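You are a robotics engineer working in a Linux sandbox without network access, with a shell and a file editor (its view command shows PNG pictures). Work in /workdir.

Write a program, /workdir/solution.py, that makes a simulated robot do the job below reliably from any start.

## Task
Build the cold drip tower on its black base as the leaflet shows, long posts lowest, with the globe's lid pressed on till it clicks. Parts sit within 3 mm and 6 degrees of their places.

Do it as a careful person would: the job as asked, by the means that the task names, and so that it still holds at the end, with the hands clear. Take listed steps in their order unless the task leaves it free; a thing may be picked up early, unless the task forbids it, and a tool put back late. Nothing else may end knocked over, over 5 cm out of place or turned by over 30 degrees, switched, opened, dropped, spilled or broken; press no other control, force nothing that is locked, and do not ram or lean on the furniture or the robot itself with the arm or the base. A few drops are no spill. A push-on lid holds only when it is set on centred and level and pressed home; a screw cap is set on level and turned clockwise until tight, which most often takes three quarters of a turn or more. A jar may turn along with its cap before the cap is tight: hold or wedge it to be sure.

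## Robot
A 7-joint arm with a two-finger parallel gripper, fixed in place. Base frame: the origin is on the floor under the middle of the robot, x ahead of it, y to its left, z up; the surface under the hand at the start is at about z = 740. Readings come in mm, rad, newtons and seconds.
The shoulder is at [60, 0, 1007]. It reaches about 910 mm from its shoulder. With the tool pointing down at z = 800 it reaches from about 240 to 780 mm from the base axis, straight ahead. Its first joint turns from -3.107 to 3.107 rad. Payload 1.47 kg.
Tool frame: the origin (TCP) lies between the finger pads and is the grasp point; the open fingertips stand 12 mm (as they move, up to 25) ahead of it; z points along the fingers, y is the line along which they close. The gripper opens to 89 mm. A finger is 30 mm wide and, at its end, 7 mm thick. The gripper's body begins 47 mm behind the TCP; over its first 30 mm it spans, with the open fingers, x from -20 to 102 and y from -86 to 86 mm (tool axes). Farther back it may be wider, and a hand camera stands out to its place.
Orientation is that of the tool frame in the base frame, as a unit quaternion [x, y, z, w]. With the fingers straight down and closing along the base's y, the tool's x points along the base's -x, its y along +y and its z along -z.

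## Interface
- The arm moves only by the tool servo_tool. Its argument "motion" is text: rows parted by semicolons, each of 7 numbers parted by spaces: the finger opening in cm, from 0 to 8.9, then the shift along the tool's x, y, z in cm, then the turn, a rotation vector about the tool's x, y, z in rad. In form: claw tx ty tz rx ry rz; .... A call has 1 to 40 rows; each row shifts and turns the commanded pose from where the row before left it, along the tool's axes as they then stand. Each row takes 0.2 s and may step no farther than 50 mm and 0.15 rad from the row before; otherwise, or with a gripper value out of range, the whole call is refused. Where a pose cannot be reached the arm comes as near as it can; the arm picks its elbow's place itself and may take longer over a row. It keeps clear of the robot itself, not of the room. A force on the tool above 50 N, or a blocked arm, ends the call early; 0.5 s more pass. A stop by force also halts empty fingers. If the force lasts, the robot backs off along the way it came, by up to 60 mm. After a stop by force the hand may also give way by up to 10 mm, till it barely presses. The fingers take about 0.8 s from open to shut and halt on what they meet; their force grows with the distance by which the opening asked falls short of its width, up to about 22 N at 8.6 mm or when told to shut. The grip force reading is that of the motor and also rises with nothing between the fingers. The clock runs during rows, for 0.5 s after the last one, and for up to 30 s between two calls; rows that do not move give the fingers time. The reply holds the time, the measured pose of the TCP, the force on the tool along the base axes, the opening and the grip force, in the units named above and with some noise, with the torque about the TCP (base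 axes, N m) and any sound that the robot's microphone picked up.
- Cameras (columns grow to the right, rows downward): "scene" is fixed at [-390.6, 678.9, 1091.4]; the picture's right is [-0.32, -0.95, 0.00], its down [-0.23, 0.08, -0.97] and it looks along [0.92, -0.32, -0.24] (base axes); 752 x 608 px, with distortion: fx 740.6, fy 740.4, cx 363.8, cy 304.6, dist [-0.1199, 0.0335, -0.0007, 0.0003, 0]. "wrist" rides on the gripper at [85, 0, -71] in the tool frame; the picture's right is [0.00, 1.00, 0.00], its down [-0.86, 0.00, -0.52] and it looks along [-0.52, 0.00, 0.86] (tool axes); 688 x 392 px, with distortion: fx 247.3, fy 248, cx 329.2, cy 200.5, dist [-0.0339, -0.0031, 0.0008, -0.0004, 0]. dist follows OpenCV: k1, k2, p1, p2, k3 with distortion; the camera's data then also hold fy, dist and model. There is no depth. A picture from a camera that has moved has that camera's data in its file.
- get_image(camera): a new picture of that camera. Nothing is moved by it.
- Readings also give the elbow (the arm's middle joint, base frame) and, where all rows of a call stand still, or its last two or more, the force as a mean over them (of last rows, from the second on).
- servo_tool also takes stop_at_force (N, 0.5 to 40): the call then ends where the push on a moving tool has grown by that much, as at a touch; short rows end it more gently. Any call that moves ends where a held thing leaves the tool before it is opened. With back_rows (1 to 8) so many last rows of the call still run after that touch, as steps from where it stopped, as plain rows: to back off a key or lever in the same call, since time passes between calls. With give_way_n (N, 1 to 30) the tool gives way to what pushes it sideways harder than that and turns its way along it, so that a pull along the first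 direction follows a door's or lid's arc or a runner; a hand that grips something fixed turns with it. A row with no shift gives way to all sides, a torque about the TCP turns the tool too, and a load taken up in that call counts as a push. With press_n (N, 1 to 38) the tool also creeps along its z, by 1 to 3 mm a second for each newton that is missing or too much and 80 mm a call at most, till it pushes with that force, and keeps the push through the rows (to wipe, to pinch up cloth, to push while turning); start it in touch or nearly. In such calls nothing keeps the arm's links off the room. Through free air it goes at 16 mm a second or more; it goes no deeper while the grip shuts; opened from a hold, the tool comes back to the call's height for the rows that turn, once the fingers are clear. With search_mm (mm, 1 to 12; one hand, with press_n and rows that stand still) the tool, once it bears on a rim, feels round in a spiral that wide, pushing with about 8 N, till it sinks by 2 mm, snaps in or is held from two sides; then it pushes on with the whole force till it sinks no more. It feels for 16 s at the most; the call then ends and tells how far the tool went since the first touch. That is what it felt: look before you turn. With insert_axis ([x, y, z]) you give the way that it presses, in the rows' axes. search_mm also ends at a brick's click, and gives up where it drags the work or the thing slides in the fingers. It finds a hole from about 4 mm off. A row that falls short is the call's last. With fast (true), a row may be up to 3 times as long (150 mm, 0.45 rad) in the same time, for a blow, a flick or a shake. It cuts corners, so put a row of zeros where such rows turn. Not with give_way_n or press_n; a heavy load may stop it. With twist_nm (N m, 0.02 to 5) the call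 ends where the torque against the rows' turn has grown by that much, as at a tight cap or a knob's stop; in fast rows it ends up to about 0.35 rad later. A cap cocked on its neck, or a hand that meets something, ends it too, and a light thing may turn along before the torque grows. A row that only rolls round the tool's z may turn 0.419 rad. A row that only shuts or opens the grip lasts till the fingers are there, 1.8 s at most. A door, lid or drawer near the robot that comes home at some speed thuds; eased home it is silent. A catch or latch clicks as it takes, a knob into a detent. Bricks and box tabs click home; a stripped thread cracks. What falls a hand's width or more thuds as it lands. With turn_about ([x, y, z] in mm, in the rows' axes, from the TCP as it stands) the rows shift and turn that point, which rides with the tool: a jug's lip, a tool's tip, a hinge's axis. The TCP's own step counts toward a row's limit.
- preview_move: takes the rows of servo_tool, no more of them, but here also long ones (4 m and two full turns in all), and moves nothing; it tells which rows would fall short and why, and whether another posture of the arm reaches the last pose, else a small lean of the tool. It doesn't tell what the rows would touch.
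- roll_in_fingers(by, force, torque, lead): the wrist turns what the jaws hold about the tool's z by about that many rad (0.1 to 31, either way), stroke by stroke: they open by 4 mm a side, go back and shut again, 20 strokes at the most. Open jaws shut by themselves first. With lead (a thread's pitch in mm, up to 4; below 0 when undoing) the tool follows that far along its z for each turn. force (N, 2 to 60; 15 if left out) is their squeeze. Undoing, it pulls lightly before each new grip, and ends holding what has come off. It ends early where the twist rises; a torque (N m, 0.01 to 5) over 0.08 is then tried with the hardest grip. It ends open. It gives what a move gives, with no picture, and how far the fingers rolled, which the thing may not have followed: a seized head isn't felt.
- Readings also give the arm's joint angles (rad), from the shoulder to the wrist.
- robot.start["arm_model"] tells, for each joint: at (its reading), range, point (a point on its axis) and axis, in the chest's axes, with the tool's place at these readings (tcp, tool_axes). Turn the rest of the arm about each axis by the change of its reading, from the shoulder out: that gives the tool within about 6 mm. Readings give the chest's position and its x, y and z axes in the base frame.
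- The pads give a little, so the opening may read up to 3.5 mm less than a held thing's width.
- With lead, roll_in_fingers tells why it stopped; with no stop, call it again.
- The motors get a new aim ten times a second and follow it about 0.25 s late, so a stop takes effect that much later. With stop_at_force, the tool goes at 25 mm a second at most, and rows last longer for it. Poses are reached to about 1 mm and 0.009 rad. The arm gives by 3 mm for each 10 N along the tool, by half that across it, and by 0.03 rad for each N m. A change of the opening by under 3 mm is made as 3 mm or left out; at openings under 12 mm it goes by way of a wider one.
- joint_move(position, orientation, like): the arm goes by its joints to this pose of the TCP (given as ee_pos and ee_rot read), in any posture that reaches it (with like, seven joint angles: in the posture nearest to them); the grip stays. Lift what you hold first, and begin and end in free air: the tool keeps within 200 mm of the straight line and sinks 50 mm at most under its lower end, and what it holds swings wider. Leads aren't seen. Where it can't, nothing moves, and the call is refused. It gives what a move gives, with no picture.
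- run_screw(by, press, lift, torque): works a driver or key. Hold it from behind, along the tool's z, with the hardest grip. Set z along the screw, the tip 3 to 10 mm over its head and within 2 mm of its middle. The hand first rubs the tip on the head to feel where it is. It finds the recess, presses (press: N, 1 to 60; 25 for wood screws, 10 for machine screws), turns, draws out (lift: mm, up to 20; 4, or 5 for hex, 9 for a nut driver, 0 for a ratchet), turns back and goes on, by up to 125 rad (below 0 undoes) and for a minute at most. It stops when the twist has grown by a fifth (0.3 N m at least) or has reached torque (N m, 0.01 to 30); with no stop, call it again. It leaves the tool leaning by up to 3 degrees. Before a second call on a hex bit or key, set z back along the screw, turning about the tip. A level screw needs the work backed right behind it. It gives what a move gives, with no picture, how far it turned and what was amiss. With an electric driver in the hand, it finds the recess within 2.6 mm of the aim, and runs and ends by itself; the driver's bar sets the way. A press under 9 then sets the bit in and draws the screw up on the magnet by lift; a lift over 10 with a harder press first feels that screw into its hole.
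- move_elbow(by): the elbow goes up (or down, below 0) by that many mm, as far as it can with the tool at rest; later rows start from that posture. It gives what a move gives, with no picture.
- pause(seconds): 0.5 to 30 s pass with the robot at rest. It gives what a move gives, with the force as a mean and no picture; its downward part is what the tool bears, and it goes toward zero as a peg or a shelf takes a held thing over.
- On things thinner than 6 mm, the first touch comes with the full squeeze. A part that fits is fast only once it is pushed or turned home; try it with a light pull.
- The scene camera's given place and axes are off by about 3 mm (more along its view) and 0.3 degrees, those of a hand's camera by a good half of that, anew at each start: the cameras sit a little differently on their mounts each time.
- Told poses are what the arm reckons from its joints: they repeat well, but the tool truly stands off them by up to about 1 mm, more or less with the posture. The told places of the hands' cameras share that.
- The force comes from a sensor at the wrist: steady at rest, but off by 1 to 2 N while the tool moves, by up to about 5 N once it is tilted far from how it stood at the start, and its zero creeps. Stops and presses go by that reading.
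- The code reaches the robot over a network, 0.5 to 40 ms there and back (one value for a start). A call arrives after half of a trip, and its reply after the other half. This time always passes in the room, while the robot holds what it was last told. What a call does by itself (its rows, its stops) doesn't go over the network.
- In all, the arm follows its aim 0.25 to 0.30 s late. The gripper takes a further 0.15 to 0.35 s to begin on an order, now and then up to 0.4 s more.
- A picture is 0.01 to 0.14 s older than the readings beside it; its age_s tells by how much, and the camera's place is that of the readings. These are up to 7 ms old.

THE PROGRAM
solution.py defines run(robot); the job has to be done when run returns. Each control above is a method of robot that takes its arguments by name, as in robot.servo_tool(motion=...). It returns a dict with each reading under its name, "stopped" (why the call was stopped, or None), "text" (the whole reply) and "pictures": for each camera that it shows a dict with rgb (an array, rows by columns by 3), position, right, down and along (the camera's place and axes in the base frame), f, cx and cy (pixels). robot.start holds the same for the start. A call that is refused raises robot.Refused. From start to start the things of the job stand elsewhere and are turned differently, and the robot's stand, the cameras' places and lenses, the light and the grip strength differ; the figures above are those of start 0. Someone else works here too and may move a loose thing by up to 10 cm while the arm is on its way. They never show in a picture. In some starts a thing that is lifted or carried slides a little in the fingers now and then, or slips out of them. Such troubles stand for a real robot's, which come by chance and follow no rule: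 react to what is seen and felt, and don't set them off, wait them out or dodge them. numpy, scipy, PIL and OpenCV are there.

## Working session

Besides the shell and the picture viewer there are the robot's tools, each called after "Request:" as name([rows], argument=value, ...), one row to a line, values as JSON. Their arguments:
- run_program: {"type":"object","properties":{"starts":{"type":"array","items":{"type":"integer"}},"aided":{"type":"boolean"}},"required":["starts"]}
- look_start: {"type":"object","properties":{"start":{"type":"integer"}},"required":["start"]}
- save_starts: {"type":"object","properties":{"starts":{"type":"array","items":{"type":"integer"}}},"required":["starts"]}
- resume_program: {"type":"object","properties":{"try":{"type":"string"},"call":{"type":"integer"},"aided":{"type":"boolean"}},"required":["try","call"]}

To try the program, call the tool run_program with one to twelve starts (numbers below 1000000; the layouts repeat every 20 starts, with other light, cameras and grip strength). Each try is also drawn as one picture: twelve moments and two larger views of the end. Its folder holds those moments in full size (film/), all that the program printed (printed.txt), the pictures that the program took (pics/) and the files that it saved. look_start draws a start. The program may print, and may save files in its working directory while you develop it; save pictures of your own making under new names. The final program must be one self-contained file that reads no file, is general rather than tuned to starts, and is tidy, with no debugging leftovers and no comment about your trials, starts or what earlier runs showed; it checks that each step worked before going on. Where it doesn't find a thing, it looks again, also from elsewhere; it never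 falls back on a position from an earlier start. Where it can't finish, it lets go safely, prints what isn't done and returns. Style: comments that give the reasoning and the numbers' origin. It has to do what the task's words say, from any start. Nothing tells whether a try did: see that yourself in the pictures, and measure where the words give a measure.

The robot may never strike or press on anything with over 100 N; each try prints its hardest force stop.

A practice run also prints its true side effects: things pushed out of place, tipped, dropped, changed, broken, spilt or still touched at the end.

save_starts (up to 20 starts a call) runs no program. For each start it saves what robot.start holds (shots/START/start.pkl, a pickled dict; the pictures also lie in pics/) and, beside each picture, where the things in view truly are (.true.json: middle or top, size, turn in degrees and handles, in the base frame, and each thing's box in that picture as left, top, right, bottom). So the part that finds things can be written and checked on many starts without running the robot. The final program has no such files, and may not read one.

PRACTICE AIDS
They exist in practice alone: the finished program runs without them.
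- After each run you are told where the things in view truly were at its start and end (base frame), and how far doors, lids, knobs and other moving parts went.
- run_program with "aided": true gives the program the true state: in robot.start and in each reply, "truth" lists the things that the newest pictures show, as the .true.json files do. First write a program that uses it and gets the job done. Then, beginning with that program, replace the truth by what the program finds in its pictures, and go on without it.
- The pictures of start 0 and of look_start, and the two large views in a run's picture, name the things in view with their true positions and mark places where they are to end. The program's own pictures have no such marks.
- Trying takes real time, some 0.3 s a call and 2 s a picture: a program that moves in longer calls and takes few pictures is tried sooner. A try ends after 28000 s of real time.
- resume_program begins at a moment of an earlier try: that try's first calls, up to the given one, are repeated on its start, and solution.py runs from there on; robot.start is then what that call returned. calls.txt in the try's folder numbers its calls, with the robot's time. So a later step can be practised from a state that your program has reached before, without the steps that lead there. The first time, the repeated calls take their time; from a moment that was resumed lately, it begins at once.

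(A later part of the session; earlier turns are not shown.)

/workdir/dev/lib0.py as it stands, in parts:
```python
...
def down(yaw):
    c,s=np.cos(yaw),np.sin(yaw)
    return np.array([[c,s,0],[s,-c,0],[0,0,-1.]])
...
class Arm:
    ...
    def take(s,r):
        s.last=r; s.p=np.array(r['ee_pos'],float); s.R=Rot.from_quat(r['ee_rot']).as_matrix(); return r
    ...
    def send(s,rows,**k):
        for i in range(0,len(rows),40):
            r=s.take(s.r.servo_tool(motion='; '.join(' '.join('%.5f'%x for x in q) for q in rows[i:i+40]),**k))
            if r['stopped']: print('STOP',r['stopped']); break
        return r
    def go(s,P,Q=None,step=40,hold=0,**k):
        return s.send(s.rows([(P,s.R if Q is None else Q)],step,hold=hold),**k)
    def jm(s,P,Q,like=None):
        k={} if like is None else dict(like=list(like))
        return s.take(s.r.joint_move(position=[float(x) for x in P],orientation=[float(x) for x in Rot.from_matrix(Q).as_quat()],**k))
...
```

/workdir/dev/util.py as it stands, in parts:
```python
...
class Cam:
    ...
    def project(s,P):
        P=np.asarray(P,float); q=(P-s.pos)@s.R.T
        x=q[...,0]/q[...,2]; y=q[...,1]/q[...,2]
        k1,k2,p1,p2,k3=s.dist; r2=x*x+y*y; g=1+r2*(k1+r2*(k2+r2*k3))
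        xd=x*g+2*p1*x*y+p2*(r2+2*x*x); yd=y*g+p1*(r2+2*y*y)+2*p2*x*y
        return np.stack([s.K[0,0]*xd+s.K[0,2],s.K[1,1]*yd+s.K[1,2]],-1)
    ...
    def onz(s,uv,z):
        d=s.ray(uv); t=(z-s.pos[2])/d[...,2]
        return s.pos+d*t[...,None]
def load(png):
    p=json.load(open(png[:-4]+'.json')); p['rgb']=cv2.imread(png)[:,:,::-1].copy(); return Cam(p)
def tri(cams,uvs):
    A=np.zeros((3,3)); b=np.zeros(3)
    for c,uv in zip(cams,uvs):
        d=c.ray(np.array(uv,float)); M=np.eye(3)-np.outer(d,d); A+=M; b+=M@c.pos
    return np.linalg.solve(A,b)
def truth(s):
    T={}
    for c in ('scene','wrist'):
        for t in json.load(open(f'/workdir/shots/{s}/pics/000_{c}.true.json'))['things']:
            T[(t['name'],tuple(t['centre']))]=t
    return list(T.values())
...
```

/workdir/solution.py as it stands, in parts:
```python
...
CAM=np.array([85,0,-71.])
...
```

Request:
resume_program(try="runs/006_start5", call=311, aided=true)

```text
start 5: the program ran to its end; ended at 458 s after 17 calls; force stops 0; side effects: none; picture: runs/007_start5/film.png
truly, at the start (base frame, mm): tower base middle [565.0, 12.0, 754.0], turned 18.0 degrees; small carafe middle [425.0, -195.0, 777.0], turned -15.0 degrees; long post middle [416.0, 455.0, 809.0], turned -90.0 degrees; long post middle [476.0, 455.0, 809.0], turned -90.0 degrees; long post middle [536.0, 455.0, 809.0], turned -90.0 degrees; tower plate middle [433.0, 224.0, 746.0], turned -75.0 degrees; short post middle [416.0, 395.0, 791.0], turned -90.0 degrees; short post middle [476.0, 395.0, 791.0], turned -90.0 degrees; short post middle [536.0, 395.0, 791.0], turned -90.0 degrees; tower plate middle [667.0, 252.0, 746.0], turned -39.0 degrees; grounds cylinder middle [387.0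, -297.0, 777.0], turned 42.0 degrees; filter disc middle [415.0, -44.0, 757.0], turned 44.0 degrees; drip spreader middle [605.0, -395.0, 748.0], turned -35.0 degrees; water globe middle [550.0, 209.0, 788.0], turned -119.0 degrees; drip valve rod middle [500.0, -305.0, 794.0], turned -90.0 degrees; globe lid middle [367.0, 40.0, 749.0], turned 174.0 degrees
truly, at the end (base frame, mm): tower base middle [566.0, 12.0, 754.0], turned 18.0 degrees; small carafe middle [565.0, 13.0, 793.0], turned -15.0 degrees; long post middle [548.0, 65.0, 815.0], turned 19.0 degrees; long post middle [619.0, 1.0, 815.0], turned -102.0 degrees; long post middle [529.0, -29.0, 815.0], turned -42.0 degrees; tower plate middle [565.0, 12.0, 858.0], turned -102.0 degrees; short post middle [548.0, 65.0, 905.0], turned 19.0 degrees; short post middle [619.0, 1.0, 905.0], turned -101.0 degrees; short post middle [528.0, -29.0, 905.0], turned -41.0 degrees; tower plate middle [565.0, 12.0, 940.0], turned 18.0 degrees; grounds cylinder middle [566.0, 11.0, 873.0], turned 42.0 degrees; filter disc middle [565.0, 11.0, 884.0], turned 135.0 degrees; drip spreader middle [565.0, 12.0, 912.0], turned -35.0 degrees; water globe middle [566.0, 12.0, 973.0], turned -115.0 degrees; drip valve rod middle [500.0, -305.0, 794.0], turned -90.0 degrees; globe lid middle [566.0, 12.0, 1023.0], turned 179.0 degrees
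   s [565.5, 12.5, 1040.2] [0.2, -0.8, 0.1] 51.7 [('arm_model', {'at': [-0.57247, 0.01815, -0.01623, 1.88129, 0.0007, 1.24145, 2.55359], 'range': [[-3.05433, 3.05433], [-2.02458, 2.05949], [-3.05433, 3.05433], [-0.05236, 3.15905], [-3.05433, 3.05433], [-1.65806, 3.10669], [-3.05433, 3.05433]], 'point': [[60.0, 0.0, 0.0], [60.0, 0.0, 0.0], [64.5, -2.9, 293.0], [108.1, -32.0, 292.0], [398.5, -225.9, 254.8], [398.5, -225.9, 254.8], [461.8, -268.1, 157.9]], 'axis': [[0.0, 0.0, 1.0], [0.5417, 0.8406, 0.0], [0.0152, -0.0098, 0.9998], [0.5553, 0.8317, -0.0003], [0.7871, -0.5256, -0.3228], [0.5555, 0.8315, 0.0004], [0.0008, -0.0001, -1.0]], 'slides': [False, False, False, False, False, False, False], 'tcp': [461.9, -268.2, 8.1], 'tool_axes': [[-1.0, 0.001, -0.0008], [0.001, 1.0, -0.0001], [0.0008, -0.0001, -1.0]]})]
   0 [565.7, 12.4, 1040.0] [0.5, -1.0, 1.5] 51.7 []
   1 [565.9, 12.4, 1039.9] [0.0, -0.8, 3.3] 51.7 []
   2 [565.7, 12.2, 1039.9] [0.5, -0.4, 4.5] 51.7 []
   3 [566.2, 12.4, 1040.0] [-0.7, -0.5, 6.1] 51.7 []
   4 [566.2, 12.3, 1039.8] [-0.7, -0.3, 8.2] 51.7 []
   5 [566.0, 12.4, 1039.3] [-0.1, -1.0, 8.9] 51.7 []
   6 [566.3, 12.3, 1038.1] [-0.4, -0.5, 8.3] 51.3 []
   7 [566.2, 12.5, 1037.0] [-0.9, -0.5, 8.5] 51.3 []
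   8 [566.3, 12.4, 1037.0] [-1.1, -0.4, 10.0] 51.3 []
   9 [566.4, 12.2, 1035.8] [-0.9, -1.6, 11.3] 51.3 [('heard', 'snap')]
   10 [566.4, 12.2, 1035.8] [-1.0, -1.3, 12.7] 51.3 []
   11 [566.2, 12.5, 1031.1] [0.0, -1.1, 8.1] 50.8 []
[('tower base', [566.0, 12.0, 754.0], [740.0, 768.0]), ('water globe', [566.0, 12.0, 973.0], [925.0, 1021.0]), ('globe lid', [566.0, 12.0, 1023.0], [1014.0, 1032.0])]
   rel [565.7, 12.2, 1031.2] [0.9, -0.4, 2.0] 50.8 []
   open [565.3, 12.1, 1030.7] [-0.6, -0.8, -0.5] 70.0 []
   up [565.6, 12.1, 1069.7] [-0.5, -0.7, -0.3] 70.0 []
[('tower base', [566.0, 12.0, 754.0], [740.0, 768.0]), ('water globe', [566.0, 12.0, 973.0], [925.0, 1021.0]), ('globe lid', [566.0, 12.0, 1023.0], [1014.0, 1032.0])]
```

```bash
cd /workdir/dev; cat lib0.py > ../solution.py; cat >> ../solution.py <<'E'
import time
def run(robot):
    a=Arm(robot)
    r=a.go([450,-200,1050],down(np.pi))
    r=a.jm([500,0,1000],down(0),like=[0,0,0,1.8,0,1.3,0])
    P=np.array([500,0,1000.]); Q=down(0)
    def sh(t): print(t,(a.p-P).round(1),np.round(Rot.from_matrix(a.R@Q.T).as_rotvec()*1000),a.last['joint angles'],a.last['clock'])
    sh('jm')
    for i in range(2): a.send([[8.9,0,0,0,0,0,0]]*2); sh('zero')
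    for i in range(4): a.go(P,Q,hold=1); sh('corr')
    for i in range(6): a.send([[8.9,0.03,0,0,0,0,0]]); P=P+[0.3,0,0]; sh('x')
    for i in range(6): a.send([[8.9,0,0.03,0,0,0,0]]); P=P+[0,-0.3,0]; sh('y')
    for i in range(8): a.send([[8.9,0,0,0.3,0,0,0]]); P=P+[0,0,-3]; sh('z')
    for i in range(3): a.send([[8.9,0,0,0.3,0,0,0]]*4,stop_at_force=5); P=P+[0,0,-12]; sh('zf')
    for i in range(3): a.send([[8.9,0,0,-1.2,0,0,0]]); P=P+[0,0,12]; sh('up')
    for i in range(3):
        for s in (1,-1): a.send([[8.9,0,4*s,0,0,0,0]]*8); P=P+[0,-320*s,0]; sh('long'); a.send([[8.9,0,0,0,0,0,0]]);sh('  z')
    print(robot.preview_move(motion='8.9 40 0 0 0 0 0')['text'])
    print(robot.preview_move(motion='8.9 10 0 0 0 0 0'))
    r=a.take(robot.move_elbow(by=100)); sh('elbow')
    time.sleep(1); r=a.take(robot.pause(seconds=0.5)); sh('p')
E
```

```text
(no output)
```

Request:
run_program(starts=[5])

```text
start 5: the program ran to its end; ended at 53 s after 50 calls; force stops 0; side effects: none; picture: runs/008_start5/film.png
truly, at the start (base frame, mm): tower base middle [565.0, 12.0, 754.0], turned 18.0 degrees; small carafe middle [425.0, -195.0, 777.0], turned -15.0 degrees; long post middle [416.0, 455.0, 809.0], turned -90.0 degrees; long post middle [476.0, 455.0, 809.0], turned -90.0 degrees; long post middle [536.0, 455.0, 809.0], turned -90.0 degrees; tower plate middle [433.0, 224.0, 746.0], turned -75.0 degrees; short post middle [416.0, 395.0, 791.0], turned -90.0 degrees; short post middle [476.0, 395.0, 791.0], turned -90.0 degrees; short post middle [536.0, 395.0, 791.0], turned -90.0 degrees; tower plate middle [667.0, 252.0, 746.0], turned -39.0 degrees; grounds cylinder middle [387.0, -297.0, 777.0], turned 42.0 degrees; filter disc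 middle [415.0, -44.0, 757.0], turned 44.0 degrees; drip spreader middle [605.0, -395.0, 748.0], turned -35.0 degrees; water globe middle [550.0, 209.0, 788.0], turned -119.0 degrees; drip valve rod middle [500.0, -305.0, 794.0], turned -90.0 degrees; globe lid middle [367.0, 40.0, 749.0], turned 174.0 degrees
truly, at the end (base frame, mm): tower base middle [565.0, 12.0, 754.0], turned 18.0 degrees; small carafe middle [425.0, -195.0, 777.0], turned -15.0 degrees; long post middle [416.0, 455.0, 809.0], turned -90.0 degrees; long post middle [476.0, 455.0, 809.0], turned -90.0 degrees; long post middle [536.0, 455.0, 809.0], turned -90.0 degrees; tower plate middle [433.0, 224.0, 746.0], turned -75.0 degrees; short post middle [416.0, 395.0, 791.0], turned -90.0 degrees; short post middle [476.0, 395.0, 791.0], turned -90.0 degrees; short post middle [536.0, 395.0, 791.0], turned -90.0 degrees; tower plate middle [667.0, 252.0, 746.0], turned -39.0 degrees; grounds cylinder middle [387.0, -297.0, 777.0], turned 42.0 degrees; filter disc middle [415.0, -44.0, 757.0], turned 44.0 degrees; drip spreader middle [605.0, -395.0, 748.0], turned -35.0 degrees; water globe middle [550.0, 209.0, 788.0], turned -119.0 degrees; drip valve rod middle [500.0, -305.0, 794.0], turned -90.0 degrees; globe lid middle [367.0, 40.0, 749.0], turned 174.0 degrees
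0.5 -0.2] [-2.  0.  0.] [-0.014, -0.105, 0.01, 2.096, 0.0, 1.148, -0.002] 22.9
z [ 0.2  0.5 -0.5] [-2.  0.  0.] [-0.014, -0.101, 0.01, 2.103, 0.0, 1.14, -0.002] 23.6
z [ 0.7  0.5 -0.1] [-2. -2.  0.] [-0.014, -0.099, 0.01, 2.11, 0.0, 1.131, -0.002] 24.4
z [0.6 0.6 0.1] [-2.  0.  0.] [-0.014, -0.098, 0.01, 2.115, -0.002, 1.124, -0.002] 25.2
z [ 0.3  0.5 -0.4] [-2.  0.  0.] [-0.014, -0.094, 0.01, 2.122, -0.002, 1.115, -0.002] 25.9
zf [ 0.1  0.8 -0.4] [-2.  0.  0.] [-0.014, -0.086, 0.01, 2.149, -0.002, 1.079, -0.002] 27.3
zf [ 0.1  0.6 -0.2] [-2.  0.  0.] [-0.014, -0.075, 0.012, 2.169, -0.002, 1.045, -0.002] 28.6
zf [-0.3  0.8 -0.2] [-2.  0.  0.] [-0.014, -0.063, 0.012, 2.192, -0.002, 1.011, 0.0] 30.0
up [-0.3  0.7 -0.4] [-2. -2.  0.] [-0.014, -0.075, 0.012, 2.173, -0.002, 1.044, -0.002] 30.8
up [-0.5  0.7  0. ] [-2. -2.  0.] [-0.014, -0.089, 0.01, 2.149, -0.002, 1.079, -0.002] 31.6
up [0.1 0.4 0.2] [-2. -2.  0.] [-0.014, -0.098, 0.01, 2.122, 0.0, 1.115, -0.002] 32.3
long [1.2 0.3 0.2] [ 0. -2.  0.] [-0.361, 0.264, -0.302, 1.696, 0.084, 1.194, -0.686] 34.5
  z [ 0.7  0.2 -0.1] [-2. -2.  0.] [-0.361, 0.262, -0.304, 1.7, 0.082, 1.19, -0.684] 35.2
long [-0.3  1.  -0.6] [-6.  0. -2.] [-0.003, -0.096, 0.003, 2.124, -0.005, 1.114, 0.003] 37.4
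  z [-0.   0.6 -0.5] [-2. -2.  0.] [-0.005, -0.096, 0.003, 2.122, -0.002, 1.114, -0.002] 38.2
long [ 0.6 -0.3  0. ] [ 0. -2.  0.] [-0.356, 0.264, -0.311, 1.696, 0.087, 1.194, -0.689] 40.3
  z [ 0.5  0.5 -0.1] [-2. -2.  0.] [-0.354, 0.262, -0.311, 1.702, 0.084, 1.19, -0.686] 41.1
long [0.1 0.9 0. ] [-6.  0. -2.] [0.002, -0.098, -0.002, 2.124, -0.005, 1.115, 0.003] 43.3
  z [-0.1  0.6  0. ] [-2. -2.  0.] [0.002, -0.098, -0.003, 2.124, -0.002, 1.115, -0.002] 44.0
long [ 1.  -0.1  0.3] [ 0. -2.  2.] [-0.351, 0.265, -0.316, 1.695, 0.089, 1.194, -0.691] 46.2
  z [ 0.7  0.3 -0.2] [-2. -2.  0.] [-0.349, 0.262, -0.316, 1.7, 0.086, 1.19, -0.688] 47.0
long [-0.7  1.1  0.3] [-6. -2.  0.] [0.009, -0.099, -0.007, 2.124, -0.005, 1.115, 0.005] 49.1
  z [-0.5  0.7  0.3] [-2. -2.  0.] [0.007, -0.098, -0.009, 2.124, -0.003, 1.115, 0.0] 49.9
would fall short: row 1 (row 1: the arm is stretched; short by 154.0 mm and 0.0 rad; no clear posture reaches the last pose from here)
{'stopped': None, 'text': 'every row is in reach', 'every row is in reach': '', 'pictures': {}}
elbow [-0.5  0.7  0.3] [-2. -2.  0.] [0.007, -0.098, -0.009, 2.124, -0.003, 1.115, 0.0] 50.8
p [-0.5  0.7  0.3] [-2. -2.  0.] [0.007, -0.098, -0.009, 2.124, -0.003, 1.115, 0.0] 52.8
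```

```bash
cd /workdir; cat $(ls -d runs/*/ | tail -1)printed.txt | head -32
```

```text
jm [-0.1  0.2  0.2] [-2.  0.  2.] [-0.119, -0.12, 0.115, 2.077, 0.012, 1.183, -0.012] 4.8
zero [-0.2 -0.1  0.2] [-2. -2.  0.] [-0.12, -0.12, 0.115, 2.077, 0.012, 1.183, -0.01] 5.8
zero [-0.2 -0.1  0.2] [-2.  0.  0.] [-0.12, -0.12, 0.115, 2.077, 0.012, 1.183, -0.01] 6.8
corr [-0.2 -0.1  0.2] [-2. -2.  0.] [-0.12, -0.12, 0.115, 2.077, 0.012, 1.183, -0.01] 7.8
corr [ 0.7  0.5 -0.9] [6. 4. 0.] [-0.12, -0.113, 0.113, 2.072, 0.021, 1.187, -0.016] 8.7
corr [-0.5 -0.9  0.6] [-2. -2. -2.] [-0.012, -0.12, 0.01, 2.077, -0.002, 1.183, 0.0] 9.7
corr [0.1 0.8 0.4] [-2. -2.  0.] [-0.012, -0.119, 0.014, 2.075, 0.0, 1.183, 0.002] 10.7
x [-0.2  0.7  0.4] [-2. -2.  0.] [-0.012, -0.119, 0.014, 2.075, 0.0, 1.183, 0.002] 11.4
x [-0.5  0.7  0.4] [-2. -2.  0.] [-0.012, -0.119, 0.014, 2.075, 0.0, 1.183, 0.002] 12.2
x [0.6 0.1 0.5] [-2. -2.  0.] [-0.012, -0.115, 0.012, 2.072, 0.0, 1.185, 0.002] 12.9
x [0.3 0.2 0.5] [-2. -2.  0.] [-0.012, -0.115, 0.014, 2.072, 0.0, 1.183, 0.002] 13.7
x [-0.   0.2  0.5] [-2. -2.  0.] [-0.012, -0.115, 0.014, 2.072, 0.0, 1.183, 0.002] 14.5
x [0.5 0.8 0.2] [-2. -2.  0.] [-0.012, -0.112, 0.014, 2.068, 0.0, 1.185, 0.002] 15.2
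y [0.5 1.  0.3] [-2. -2.  0.] [-0.012, -0.112, 0.014, 2.068, 0.0, 1.185, 0.002] 16.0
y [0.5 1.3 0.3] [-2. -2.  0.] [-0.012, -0.112, 0.014, 2.068, 0.0, 1.185, 0.002] 16.8
y [-0.  -0.1  0.5] [-2. -2.  0.] [-0.014, -0.113, 0.012, 2.07, 0.0, 1.183, -0.002] 17.5
y [-0.   0.3  0.5] [-2. -2.  0.] [-0.014, -0.113, 0.012, 2.07, 0.0, 1.185, -0.002] 18.3
y [-0.   0.6  0.5] [-2. -2.  0.] [-0.014, -0.113, 0.012, 2.07, 0.0, 1.185, -0.002] 19.1
y [-0.   0.9  0.5] [-2. -2.  0.] [-0.014, -0.113, 0.012, 2.07, 0.0, 1.185, -0.002] 19.8
z [0.3 1.  0.3] [-2.  0.  0.] [-0.014, -0.11, 0.012, 2.075, 0.0, 1.176, -0.002] 20.6
z [-0.   0.6 -0.3] [-2.  0.  0.] [-0.014, -0.108, 0.012, 2.084, 0.0, 1.166, -0.002] 21.3
z [-0.1  0.7 -0.4] [-2.  0.  0.] [-0.014, -0.106, 0.01, 2.091, 0.0, 1.157, -0.002] 22.1
z [ 0.1  0.5 -0.2] [-2.  0.  0.] [-0.014, -0.105, 0.01, 2.096, 0.0, 1.148, -0.002] 22.9
z [ 0.2  0.5 -0.5] [-2.  0.  0.] [-0.014, -0.101, 0.01, 2.103, 0.0, 1.14, -0.002] 23.6
z [ 0.7  0.5 -0.1] [-2. -2.  0.] [-0.014, -0.099, 0.01, 2.11, 0.0, 1.131, -0.002] 24.4
z [0.6 0.6 0.1] [-2.  0.  0.] [-0.014, -0.098, 0.01, 2.115, -0.002, 1.124, -0.002] 25.2
z [ 0.3  0.5 -0.4] [-2.  0.  0.] [-0.014, -0.094, 0.01, 2.122, -0.002, 1.115, -0.002] 25.9
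zf [ 0.1  0.8 -0.4] [-2.  0.  0.] [-0.014, -0.086, 0.01, 2.149, -0.002, 1.079, -0.002] 27.3
zf [ 0.1  0.6 -0.2] [-2.  0.  0.] [-0.014, -0.075, 0.012, 2.169, -0.002, 1.045, -0.002] 28.6
zf [-0.3  0.8 -0.2] [-2.  0.  0.] [-0.014, -0.063, 0.012, 2.192, -0.002, 1.011, 0.0] 30.0
up [-0.3  0.7 -0.4] [-2. -2.  0.] [-0.014, -0.075, 0.012, 2.173, -0.002, 1.044, -0.002] 30.8
up [-0.5  0.7  0. ] [-2. -2.  0.] [-0.014, -0.089, 0.01, 2.149, -0.002, 1.079, -0.002] 31.6
```

```bash
cd /workdir/dev; cat > lib1.py <<'E'
import numpy as np, cv2, pickle
from scipy.spatial.transform import Rotation as Rot
UP=np.array([0,0,1.]); DOWN=np.diag([1.,-1,-1]); CAM=np.array([85,0,-71.]); SH=np.array([60,0,1007.])
def rv(v): return Rot.from_rotvec(v).as_matrix()
def rz(a): return rv([0,0,a])
def wrap(a): return (a+np.pi)%(2*np.pi)-np.pi
def tool(yaw,pitch=0): return rz(yaw)@rv([0,-pitch,0])@DOWN
def polar(P,R):
    az=np.arctan2(P[1],P[0]-SH[0]); M=rz(-az)@R@DOWN
    a=M[:,2]; k=np.cross(UP,a); s=np.linalg.norm(k); sw=k/max(s,1e-9)*np.arctan2(s,a[2])
    T=rv(-sw)@M
    return np.array([np.hypot(P[0]-SH[0],P[1]),az,P[2],sw[0],sw[1],np.arctan2(T[1,0],T[0,0])])
def unpolar(q):
    return np.array([SH[0]+q[0]*np.cos(q[1]),q[0]*np.sin(q[1]),q[2]]), rz(q[1])@rv([q[3],q[4],0])@rz(q[5])@DOWN
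class Arm:
    def __init__(s,robot):
        s.r=robot; s.take(robot.start); s.grip=min(8.9,robot.start['width']/10+0.02)
    def take(s,r):
        s.last=r; s.p=np.array(r['ee_pos'],float); s.R=Rot.from_quat(r['ee_rot']).as_matrix(); return r
    def rows(s,ways,step=45,ang=0.14,hold=0):
        p,R=s.p,s.R; out=[]
        for P,Q in ways:
            P=np.array(P,float); w=Rot.from_matrix(R.T@Q).as_rotvec()
            n=max(1,int(np.ceil(max(np.linalg.norm(P-p)/step,np.linalg.norm(w)/ang))))
            d=(P-p)/n
            for i in range(n):
                out.append([s.grip,*(R.T@d/10),*(w/n)]); R=R@rv(w/n)
            p=P
        out+=[[s.grip,0,0,0,0,0,0]]*hold
        return out
    def send(s,rows,**k):
        for i in range(0,len(rows),40):
            r=s.take(s.r.servo_tool(motion='; '.join(' '.join('%.5f'%x for x in q) for q in rows[i:i+40]),**k))
            if r['stopped'] and not k: print('STOP',r['stopped'])
            if r['stopped']: break
        return r
    def go(s,P,Q=None,step=45,hold=0,**k):
        return s.send(s.rows([(P,s.R if Q is None else Q)],step,hold=hold),**k)
    def swing(s,P,Q,hold=0):
        a=polar(s.p,s.R); b=polar(P,Q)
        j7=s.last['joint angles'][6]
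        a[5]=-j7+wrap(a[5]+j7)
        d=np.abs(b-a); n=int(np.ceil(max(np.hypot(np.hypot(d[0],d[2]),d[1]*max(a[0],b[0]))/42,(np.linalg.norm(d[3:])+d[1])/0.135,1)))
        return s.send(s.rows([unpolar(a+(b-a)*t) for t in np.arange(1,n+1)/n],step=49,ang=0.149,hold=hold))
    def pic(s,c='wrist'): return s.r.get_image(camera=c)
def things(r):
    t=r['truth']; return t['things'] if isinstance(t,dict) else t
E
cat lib1.py > ../solution.py; cat >> ../solution.py <<'E'
def run(robot):
    a=Arm(robot); T=things(robot.start)
    a.go([a.p[0],a.p[1],1100])
    base=[t for t in T if t['name']=='tower base'][0]['centre']; b=np.arctan2(base[1],base[0]-60)
    log=[]
    def shot(tag):
        r=a.pic(); log.append((tag,{k:v for k,v in r['pictures']['wrist'].items() if k!='rgb'},a.last['ee_pos'],a.last['ee_rot'],a.last['joint angles'],things(r)))
    for az in np.radians([-30,0,30,60,90]):
        a.swing(*unpolar([400,az,1090,0,-0.4,0]),hold=1); shot('wide')
    for az in b+np.radians([40,20,0,-20,-40]):
        a.swing(*unpolar([590,az,1060,0,-0.55,0]),hold=1); shot('far')
    seen=0
    for name in ('tower base','small carafe','grounds cylinder','water globe','filter disc','drip spreader','globe lid','drip valve rod','tower plate'):
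        P=np.array([t for t in T if t['name']==name][0]['centre'],float)
        az=np.arctan2(P[1],P[0]-60); r=np.hypot(P[0]-60,P[1])
        for side in (-1,1):
            rc=min(r-20,690)
            C=np.array([60,0,0])+rz(az)@[rc,side*90,0]; C[2]=1000
            d=P-C; d/=np.linalg.norm(d)
            al=rv(rz(az)@[0,0.2,0])@d   # the part a little above the middle of the picture
            rt=rz(az)@[0,-1,0]; rt-=al*(rt@al); rt/=np.linalg.norm(rt)
            Rc=np.array([[0,1,0],[-0.8572,0,-0.515],[-0.515,0,0.8572]])
            Q=np.array([rt,np.cross(al,rt),al]).T@Rc; Q=Rot.from_matrix(Q).as_matrix()
            a.swing(C-Q@CAM,Q,hold=1); shot(name)
    pickle.dump(log,open('log.pkl','wb'))
E
```

```text
(no output)
```

Request:
run_program(starts=[17], aided=true)

```text
start 17: the program ran to its end; ended at 73 s after 57 calls; force stops 0; side effects: none; picture: runs/009_start17/film.png
truly, at the start (base frame, mm): tower base middle [538.0, 377.0, 754.0], turned -122.0 degrees; small carafe middle [833.0, 30.0, 777.0], turned 52.0 degrees; long post middle [184.0, 545.0, 809.0], turned -45.0 degrees; long post middle [227.0, 588.0, 809.0], turned -45.0 degrees; long post middle [269.0, 630.0, 809.0], turned -45.0 degrees; tower plate middle [310.0, 326.0, 746.0], turned -32.0 degrees; short post middle [227.0, 503.0, 791.0], turned -45.0 degrees; short post middle [269.0, 545.0, 791.0], turned -45.0 degrees; short post middle [312.0, 588.0, 791.0], turned -45.0 degrees; tower plate middle [453.0, 576.0, 746.0], turned -35.0 degrees; grounds cylinder middle [424.0, 219.0, 777.0], turned -9.0 degrees; filter disc middle [634.0, -41.0, 757.0], turned 65.0 degrees; drip spreader middle [719.0, 180.0, 748.0], turned 8.0 degrees; water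 globe middle [771.0, 327.0, 778.0], turned 147.0 degrees; drip valve rod middle [782.0, 67.0, 794.0], turned -45.0 degrees; globe lid middle [542.0, 124.0, 749.0], turned 131.0 degrees
truly, at the end (base frame, mm): tower base middle [538.0, 377.0, 754.0], turned -122.0 degrees; small carafe middle [833.0, 30.0, 777.0], turned 52.0 degrees; long post middle [184.0, 545.0, 809.0], turned -45.0 degrees; long post middle [227.0, 588.0, 809.0], turned -45.0 degrees; long post middle [269.0, 630.0, 809.0], turned -45.0 degrees; tower plate middle [310.0, 326.0, 746.0], turned -32.0 degrees; short post middle [227.0, 503.0, 791.0], turned -45.0 degrees; short post middle [269.0, 545.0, 791.0], turned -45.0 degrees; short post middle [312.0, 588.0, 791.0], turned -45.0 degrees; tower plate middle [453.0, 576.0, 746.0], turned -35.0 degrees; grounds cylinder middle [424.0, 219.0, 777.0], turned -9.0 degrees; filter disc middle [634.0, -41.0, 757.0], turned 65.0 degrees; drip spreader middle [719.0, 180.0, 748.0], turned 8.0 degrees; water globe middle [771.0, 327.0, 778.0], turned 147.0 degrees; drip valve rod middle [782.0, 67.0, 794.0], turned -45.0 degrees; globe lid middle [542.0, 124.0, 749.0], turned 131.0 degrees
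```

```bash
cd /workdir/dev; ls ../runs/009_start17; python3 - <<'E'
from util import *
fs=sorted(glob.glob('../runs/009_start17/pics/*wrist.png'))[1:]
print(len(fs))
ims=[cv2.imread(f)[::-1,::-1] for f in fs]
ims=ims[:10]+ims[12:14]+ims[16:18]+ims[24:25]
cv2.imwrite('../pics/t.png',np.vstack([np.hstack(ims[i*3:i*3+3]) for i in range(5)]))
for l in pickle.load(open('../runs/009_start17/log.pkl','rb')): print(l[0],l[2],l[4])
E
```

```text
calls.txt
film
film.png
log.pkl
pics
printed.txt
solution.py
28
wide [406.3, -199.9, 1089.3] [0.255, -0.724, -0.567, 2.332, -0.531, 1.089, 0.426]
wide [459.8, 1.1, 1090.6] [0.557, -0.649, -0.417, 2.34, -0.368, 1.03, 0.3]
wide [406.1, 199.6, 1090.1] [0.871, -0.607, -0.271, 2.347, -0.222, 0.993, 0.176]
wide [260.6, 346.2, 1090.0] [1.173, -0.583, -0.098, 2.353, -0.082, 0.974, 0.066]
wide [59.6, 399.6, 1090.4] [1.459, -0.586, 0.089, 2.356, 0.066, 0.969, -0.051]
far [179.9, 578.6, 1058.9] [1.307, 0.003, 0.059, 1.99, 0.0, 0.602, -0.002]
far [370.5, 501.8, 1059.1] [1.096, -0.002, -0.08, 2.0, 0.014, 0.59, -0.014]
far [523.4, 366.0, 1060.5] [0.895, -0.002, -0.227, 1.993, 0.0, 0.597, -0.005]
far [619.3, 185.2, 1060.5] [0.691, -0.002, -0.37, 1.986, -0.01, 0.614, 0.012]
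far [650.2, -17.8, 1060.2] [0.483, -0.002, -0.513, 1.993, -0.002, 0.597, 0.002]
tower base [518.3, 292.3, 905.7] [0.646, 0.134, -0.166, 2.194, 0.794, 0.567, -0.7]
tower base [450.8, 377.5, 906.9] [1.105, 0.133, -0.26, 2.199, -0.705, 0.539, 0.634]
small carafe [731.3, -27.2, 897.2] [-0.323, 0.48, 0.284, 1.848, 1.073, 0.321, -1.033]
small carafe [727.3, 79.7, 897.1] [1.054, 0.752, -0.956, 1.932, 0.288, 0.133, 0.049]
grounds cylinder [393.0, 139.7, 907.7] [1.059, -0.742, -0.956, 2.833, -0.234, 0.482, -0.07]
grounds cylinder [340.2, 228.7, 907.9] [0.77, -0.471, 0.096, 2.791, -0.761, 0.623, 0.782]
water globe [694.4, 233.5, 894.4] [0.236, 0.483, 0.096, 1.826, 1.26, 0.368, -1.169]
water globe [649.7, 330.6, 897.0] [1.478, 0.813, -0.977, 1.92, 0.552, 0.098, -0.145]
filter disc [561.6, -89.7, 906.8] [0.606, 0.051, -0.88, 2.309, 0.843, 0.578, -0.742]
filter disc [570.3, 17.8, 906.7] [0.824, 0.044, -0.703, 2.316, -0.749, 0.532, 0.677]
drip spreader [668.2, 108.8, 906.9] [0.353, 0.358, -0.283, 1.897, 0.806, 0.654, -0.642]
drip spreader [639.2, 214.9, 906.4] [1.094, 0.438, -0.723, 1.941, -0.197, 0.501, 0.255]
globe lid [490.1, 53.7, 905.9] [0.834, -0.311, -0.822, 2.602, 0.419, 0.435, -0.499]
globe lid [463.2, 160.2, 906.7] [0.361, -0.208, 0.124, 2.569, -0.768, 0.543, 0.744]
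drip valve rod [712.0, 12.0, 903.4] [-0.136, 0.435, 0.084, 1.824, 0.82, 0.552, -0.677]
drip valve rod [703.1, 107.1, 905.3] [0.853, 0.524, -0.689, 1.868, -0.328, 0.419, 0.365]
tower plate [312.7, 238.9, 904.9] [1.134, -0.637, -0.604, 2.873, 0.157, 0.496, -0.361]
tower plate [225.3, 305.9, 906.9] [0.841, -0.588, 0.433, 2.857, -0.365, 0.538, 0.504]
```

View /workdir/pics/t.png

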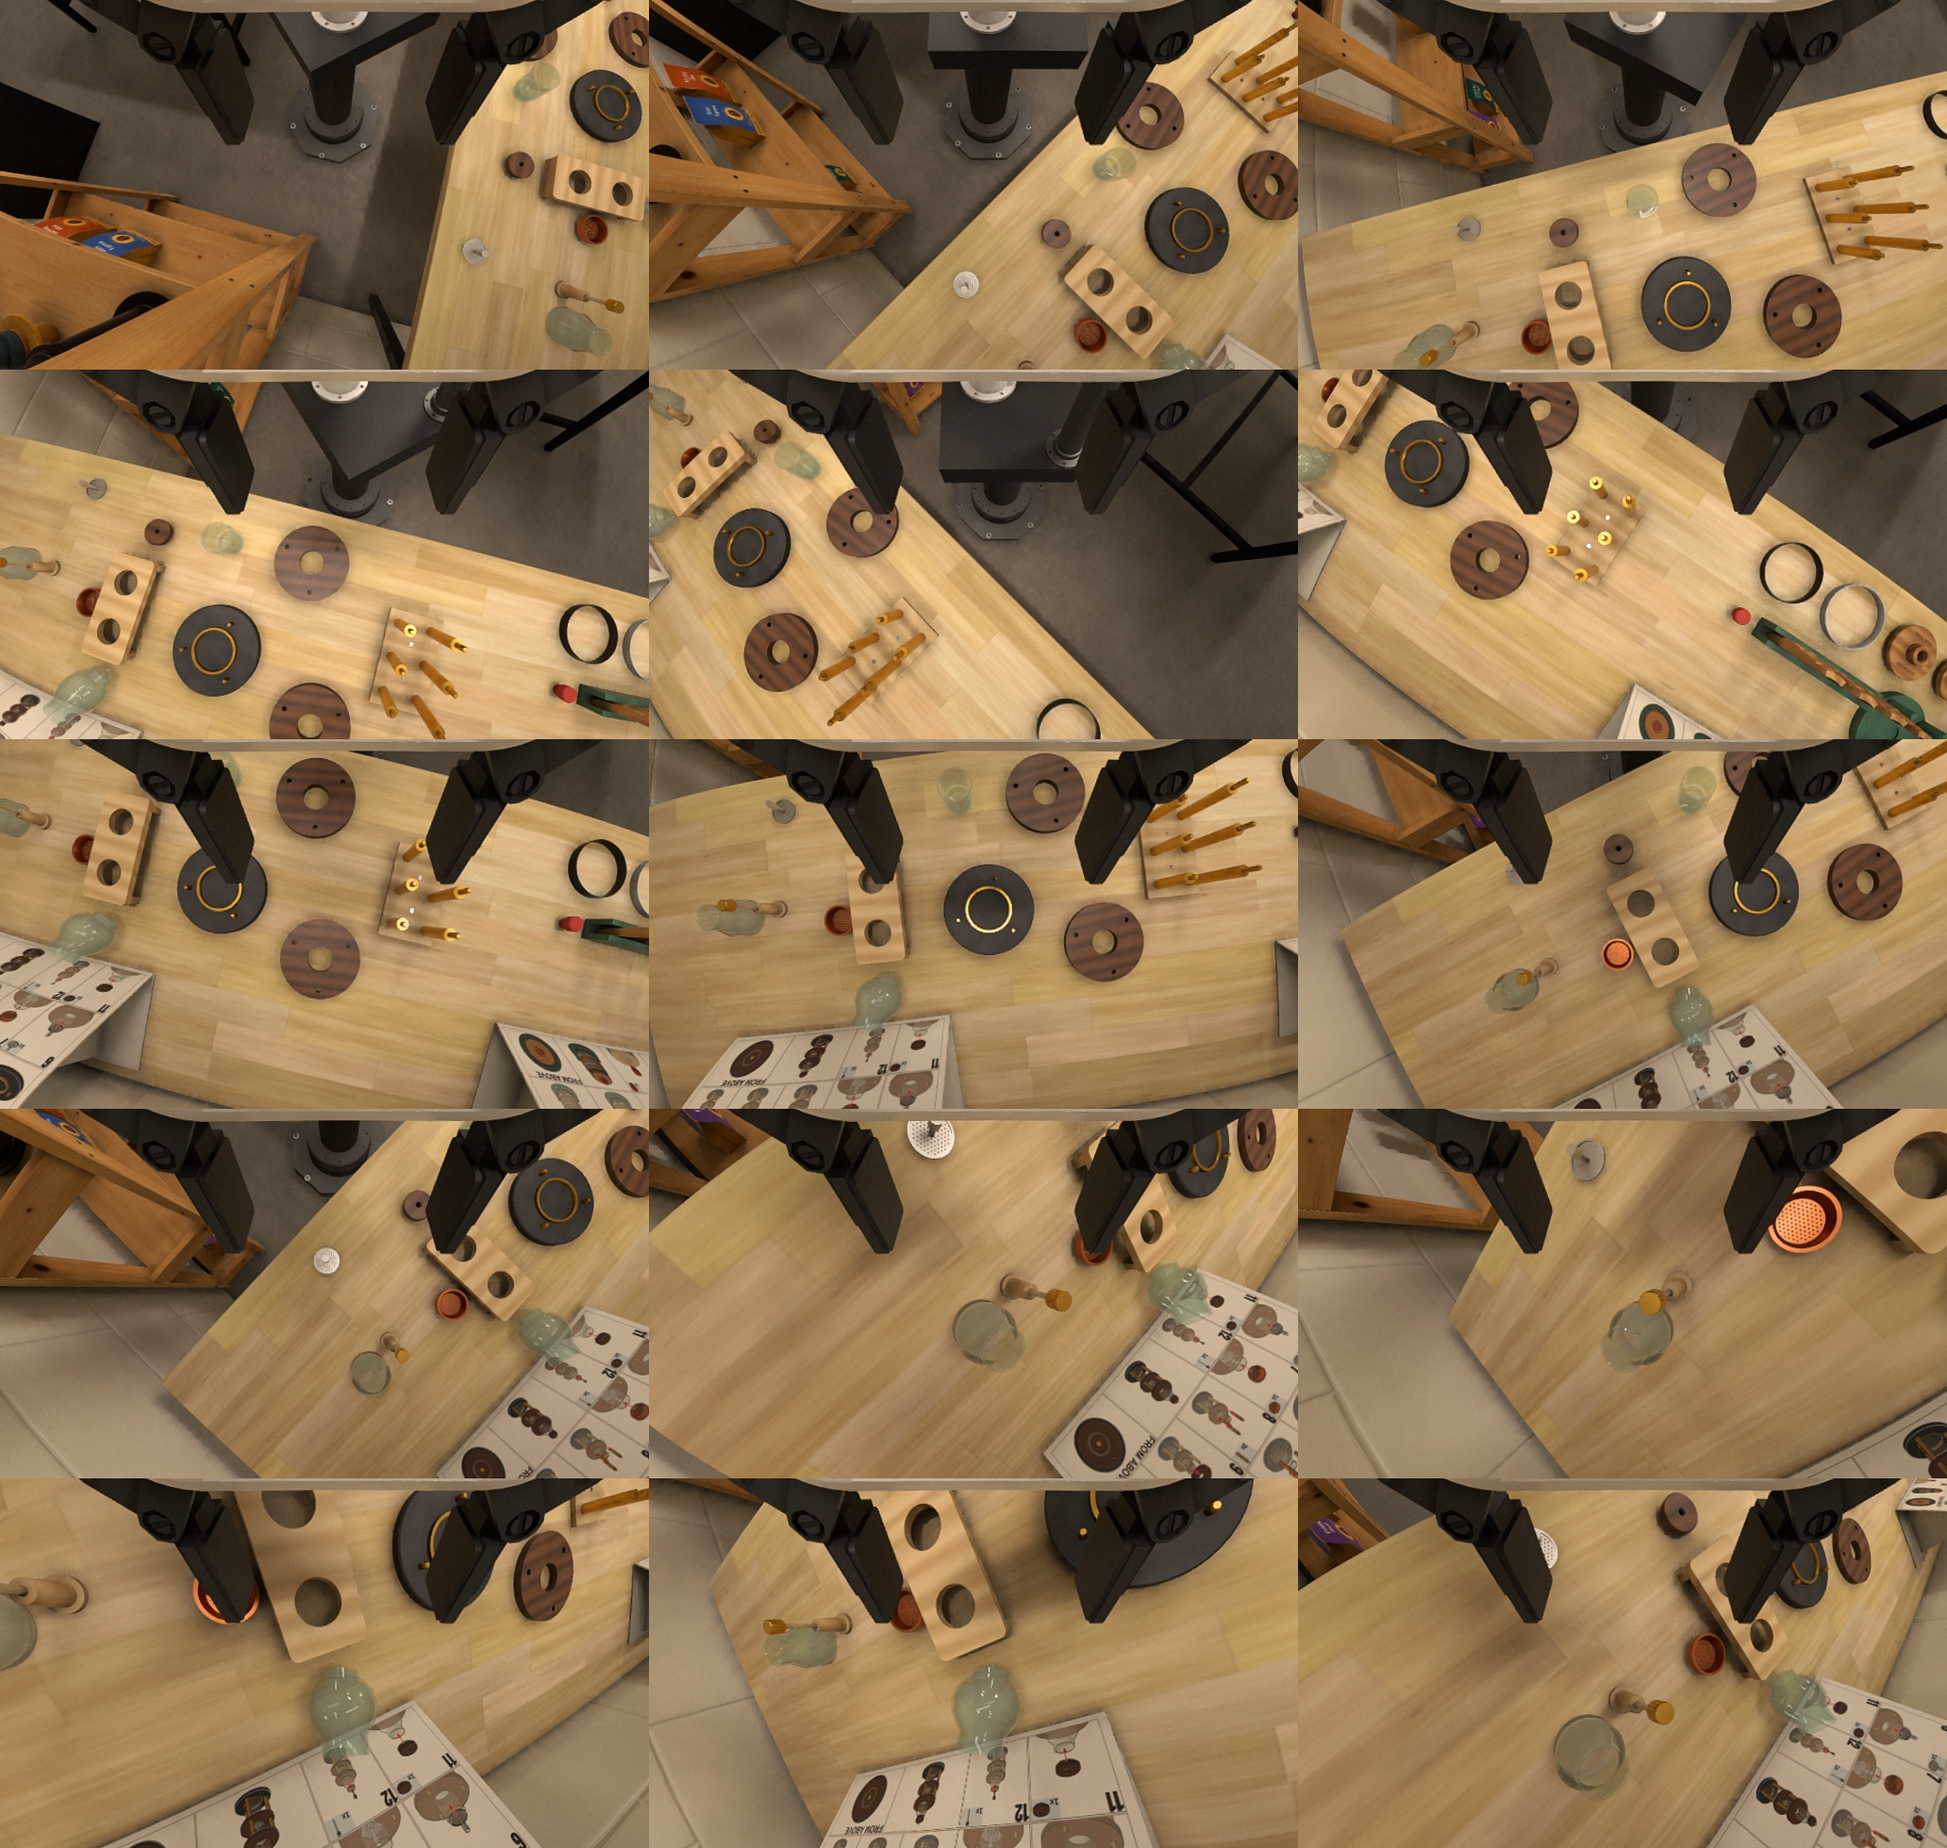

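```bash
cd /workdir/dev; python3 - <<'E'
s=open('../solution.py').read()
s=s.replace("for az in np.radians([-30,0,30,60,90]):","for az in b+np.radians([-28,0,28]):").replace("[400,az,1090,0,-0.4,0]","[420,az,1090,0,-0.4,0]").replace("[40,20,0,-20,-40]","[36,18,0,-18,-36]")
s=s.replace("a.go([a.p[0],a.p[1],1100])","a.go([a.p[0],a.p[1],1100]); a.pic()")
open('../solution.py','w').write(s)
E
python3 - <<'E'
from util import *
D='../runs/009_start17/pics/'
fs=sorted(glob.glob(D+'*wrist.png'))[1:]
k=2064/1976
def U(x,y,i,j): return [687-(x*k-688*i),391-(y*k-392*j)]
print(tri([load(fs[0]),load(fs[1])],[U(318,242,0,0),U(925,210,1,0)]))
for s in range(20):
    c=load(f'../shots/{s}/pics/000_scene.png'); b=[t for t in truth(s) if t['name']=='tower base'][0]['centre']
    print(s,c.onz(np.array([364.,305]),740).round(),b,c.project(b).round())
E
```

```text
[ 486.64968697 -393.49158139  -12.19146447]
0 [928. 226. 740.] [493.0, 339.0, 754.0] [389. 376.]
1 [834. 310. 740.] [381.0, 323.0, 754.0] [422. 366.]
2 [1024.  167.  740.] [492.0, 409.0, 754.0] [337. 382.]
3 [893. 368. 740.] [408.0, 207.0, 754.0] [474. 402.]
4 [909. 311. 740.] [534.0, 232.0, 754.0] [425. 375.]
5 [ 685. -133.  740.] [565.0, 12.0, 754.0] [393. 342.]
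6 [ 966. -398.  740.] [526.0, -2.0, 754.0] [384. 364.]
7 [690. 304. 740.] [553.0, 434.0, 754.0] [307. 340.]
8 [693. 258. 740.] [358.0, 355.0, 754.0] [359. 358.]
9 [576. 334. 740.] [489.0, 403.0, 754.0] [337. 325.]
10 [908.  77. 740.] [453.0, 398.0, 754.0] [302. 383.]
11 [746. 270. 740.] [376.0, 337.0, 754.0] [392. 387.]
12 [904.  62. 740.] [421.0, 305.0, 754.0] [404. 382.]
13 [665. 273. 740.] [490.0, 271.0, 754.0] [398. 347.]
14 [906. 182. 740.] [433.0, 285.0, 754.0] [387. 359.]
15 [577. -10. 740.] [469.0, 47.0, 754.0] [405. 335.]
16 [1049.  154.  740.] [480.0, 209.0, 754.0] [409. 355.]
17 [857. 290. 740.] [538.0, 377.0, 754.0] [356. 373.]
18 [1128.  -37.  740.] [608.0, 215.0, 754.0] [375. 379.]
19 [622. 161. 740.] [440.0, 119.0, 754.0] [426. 346.]
```

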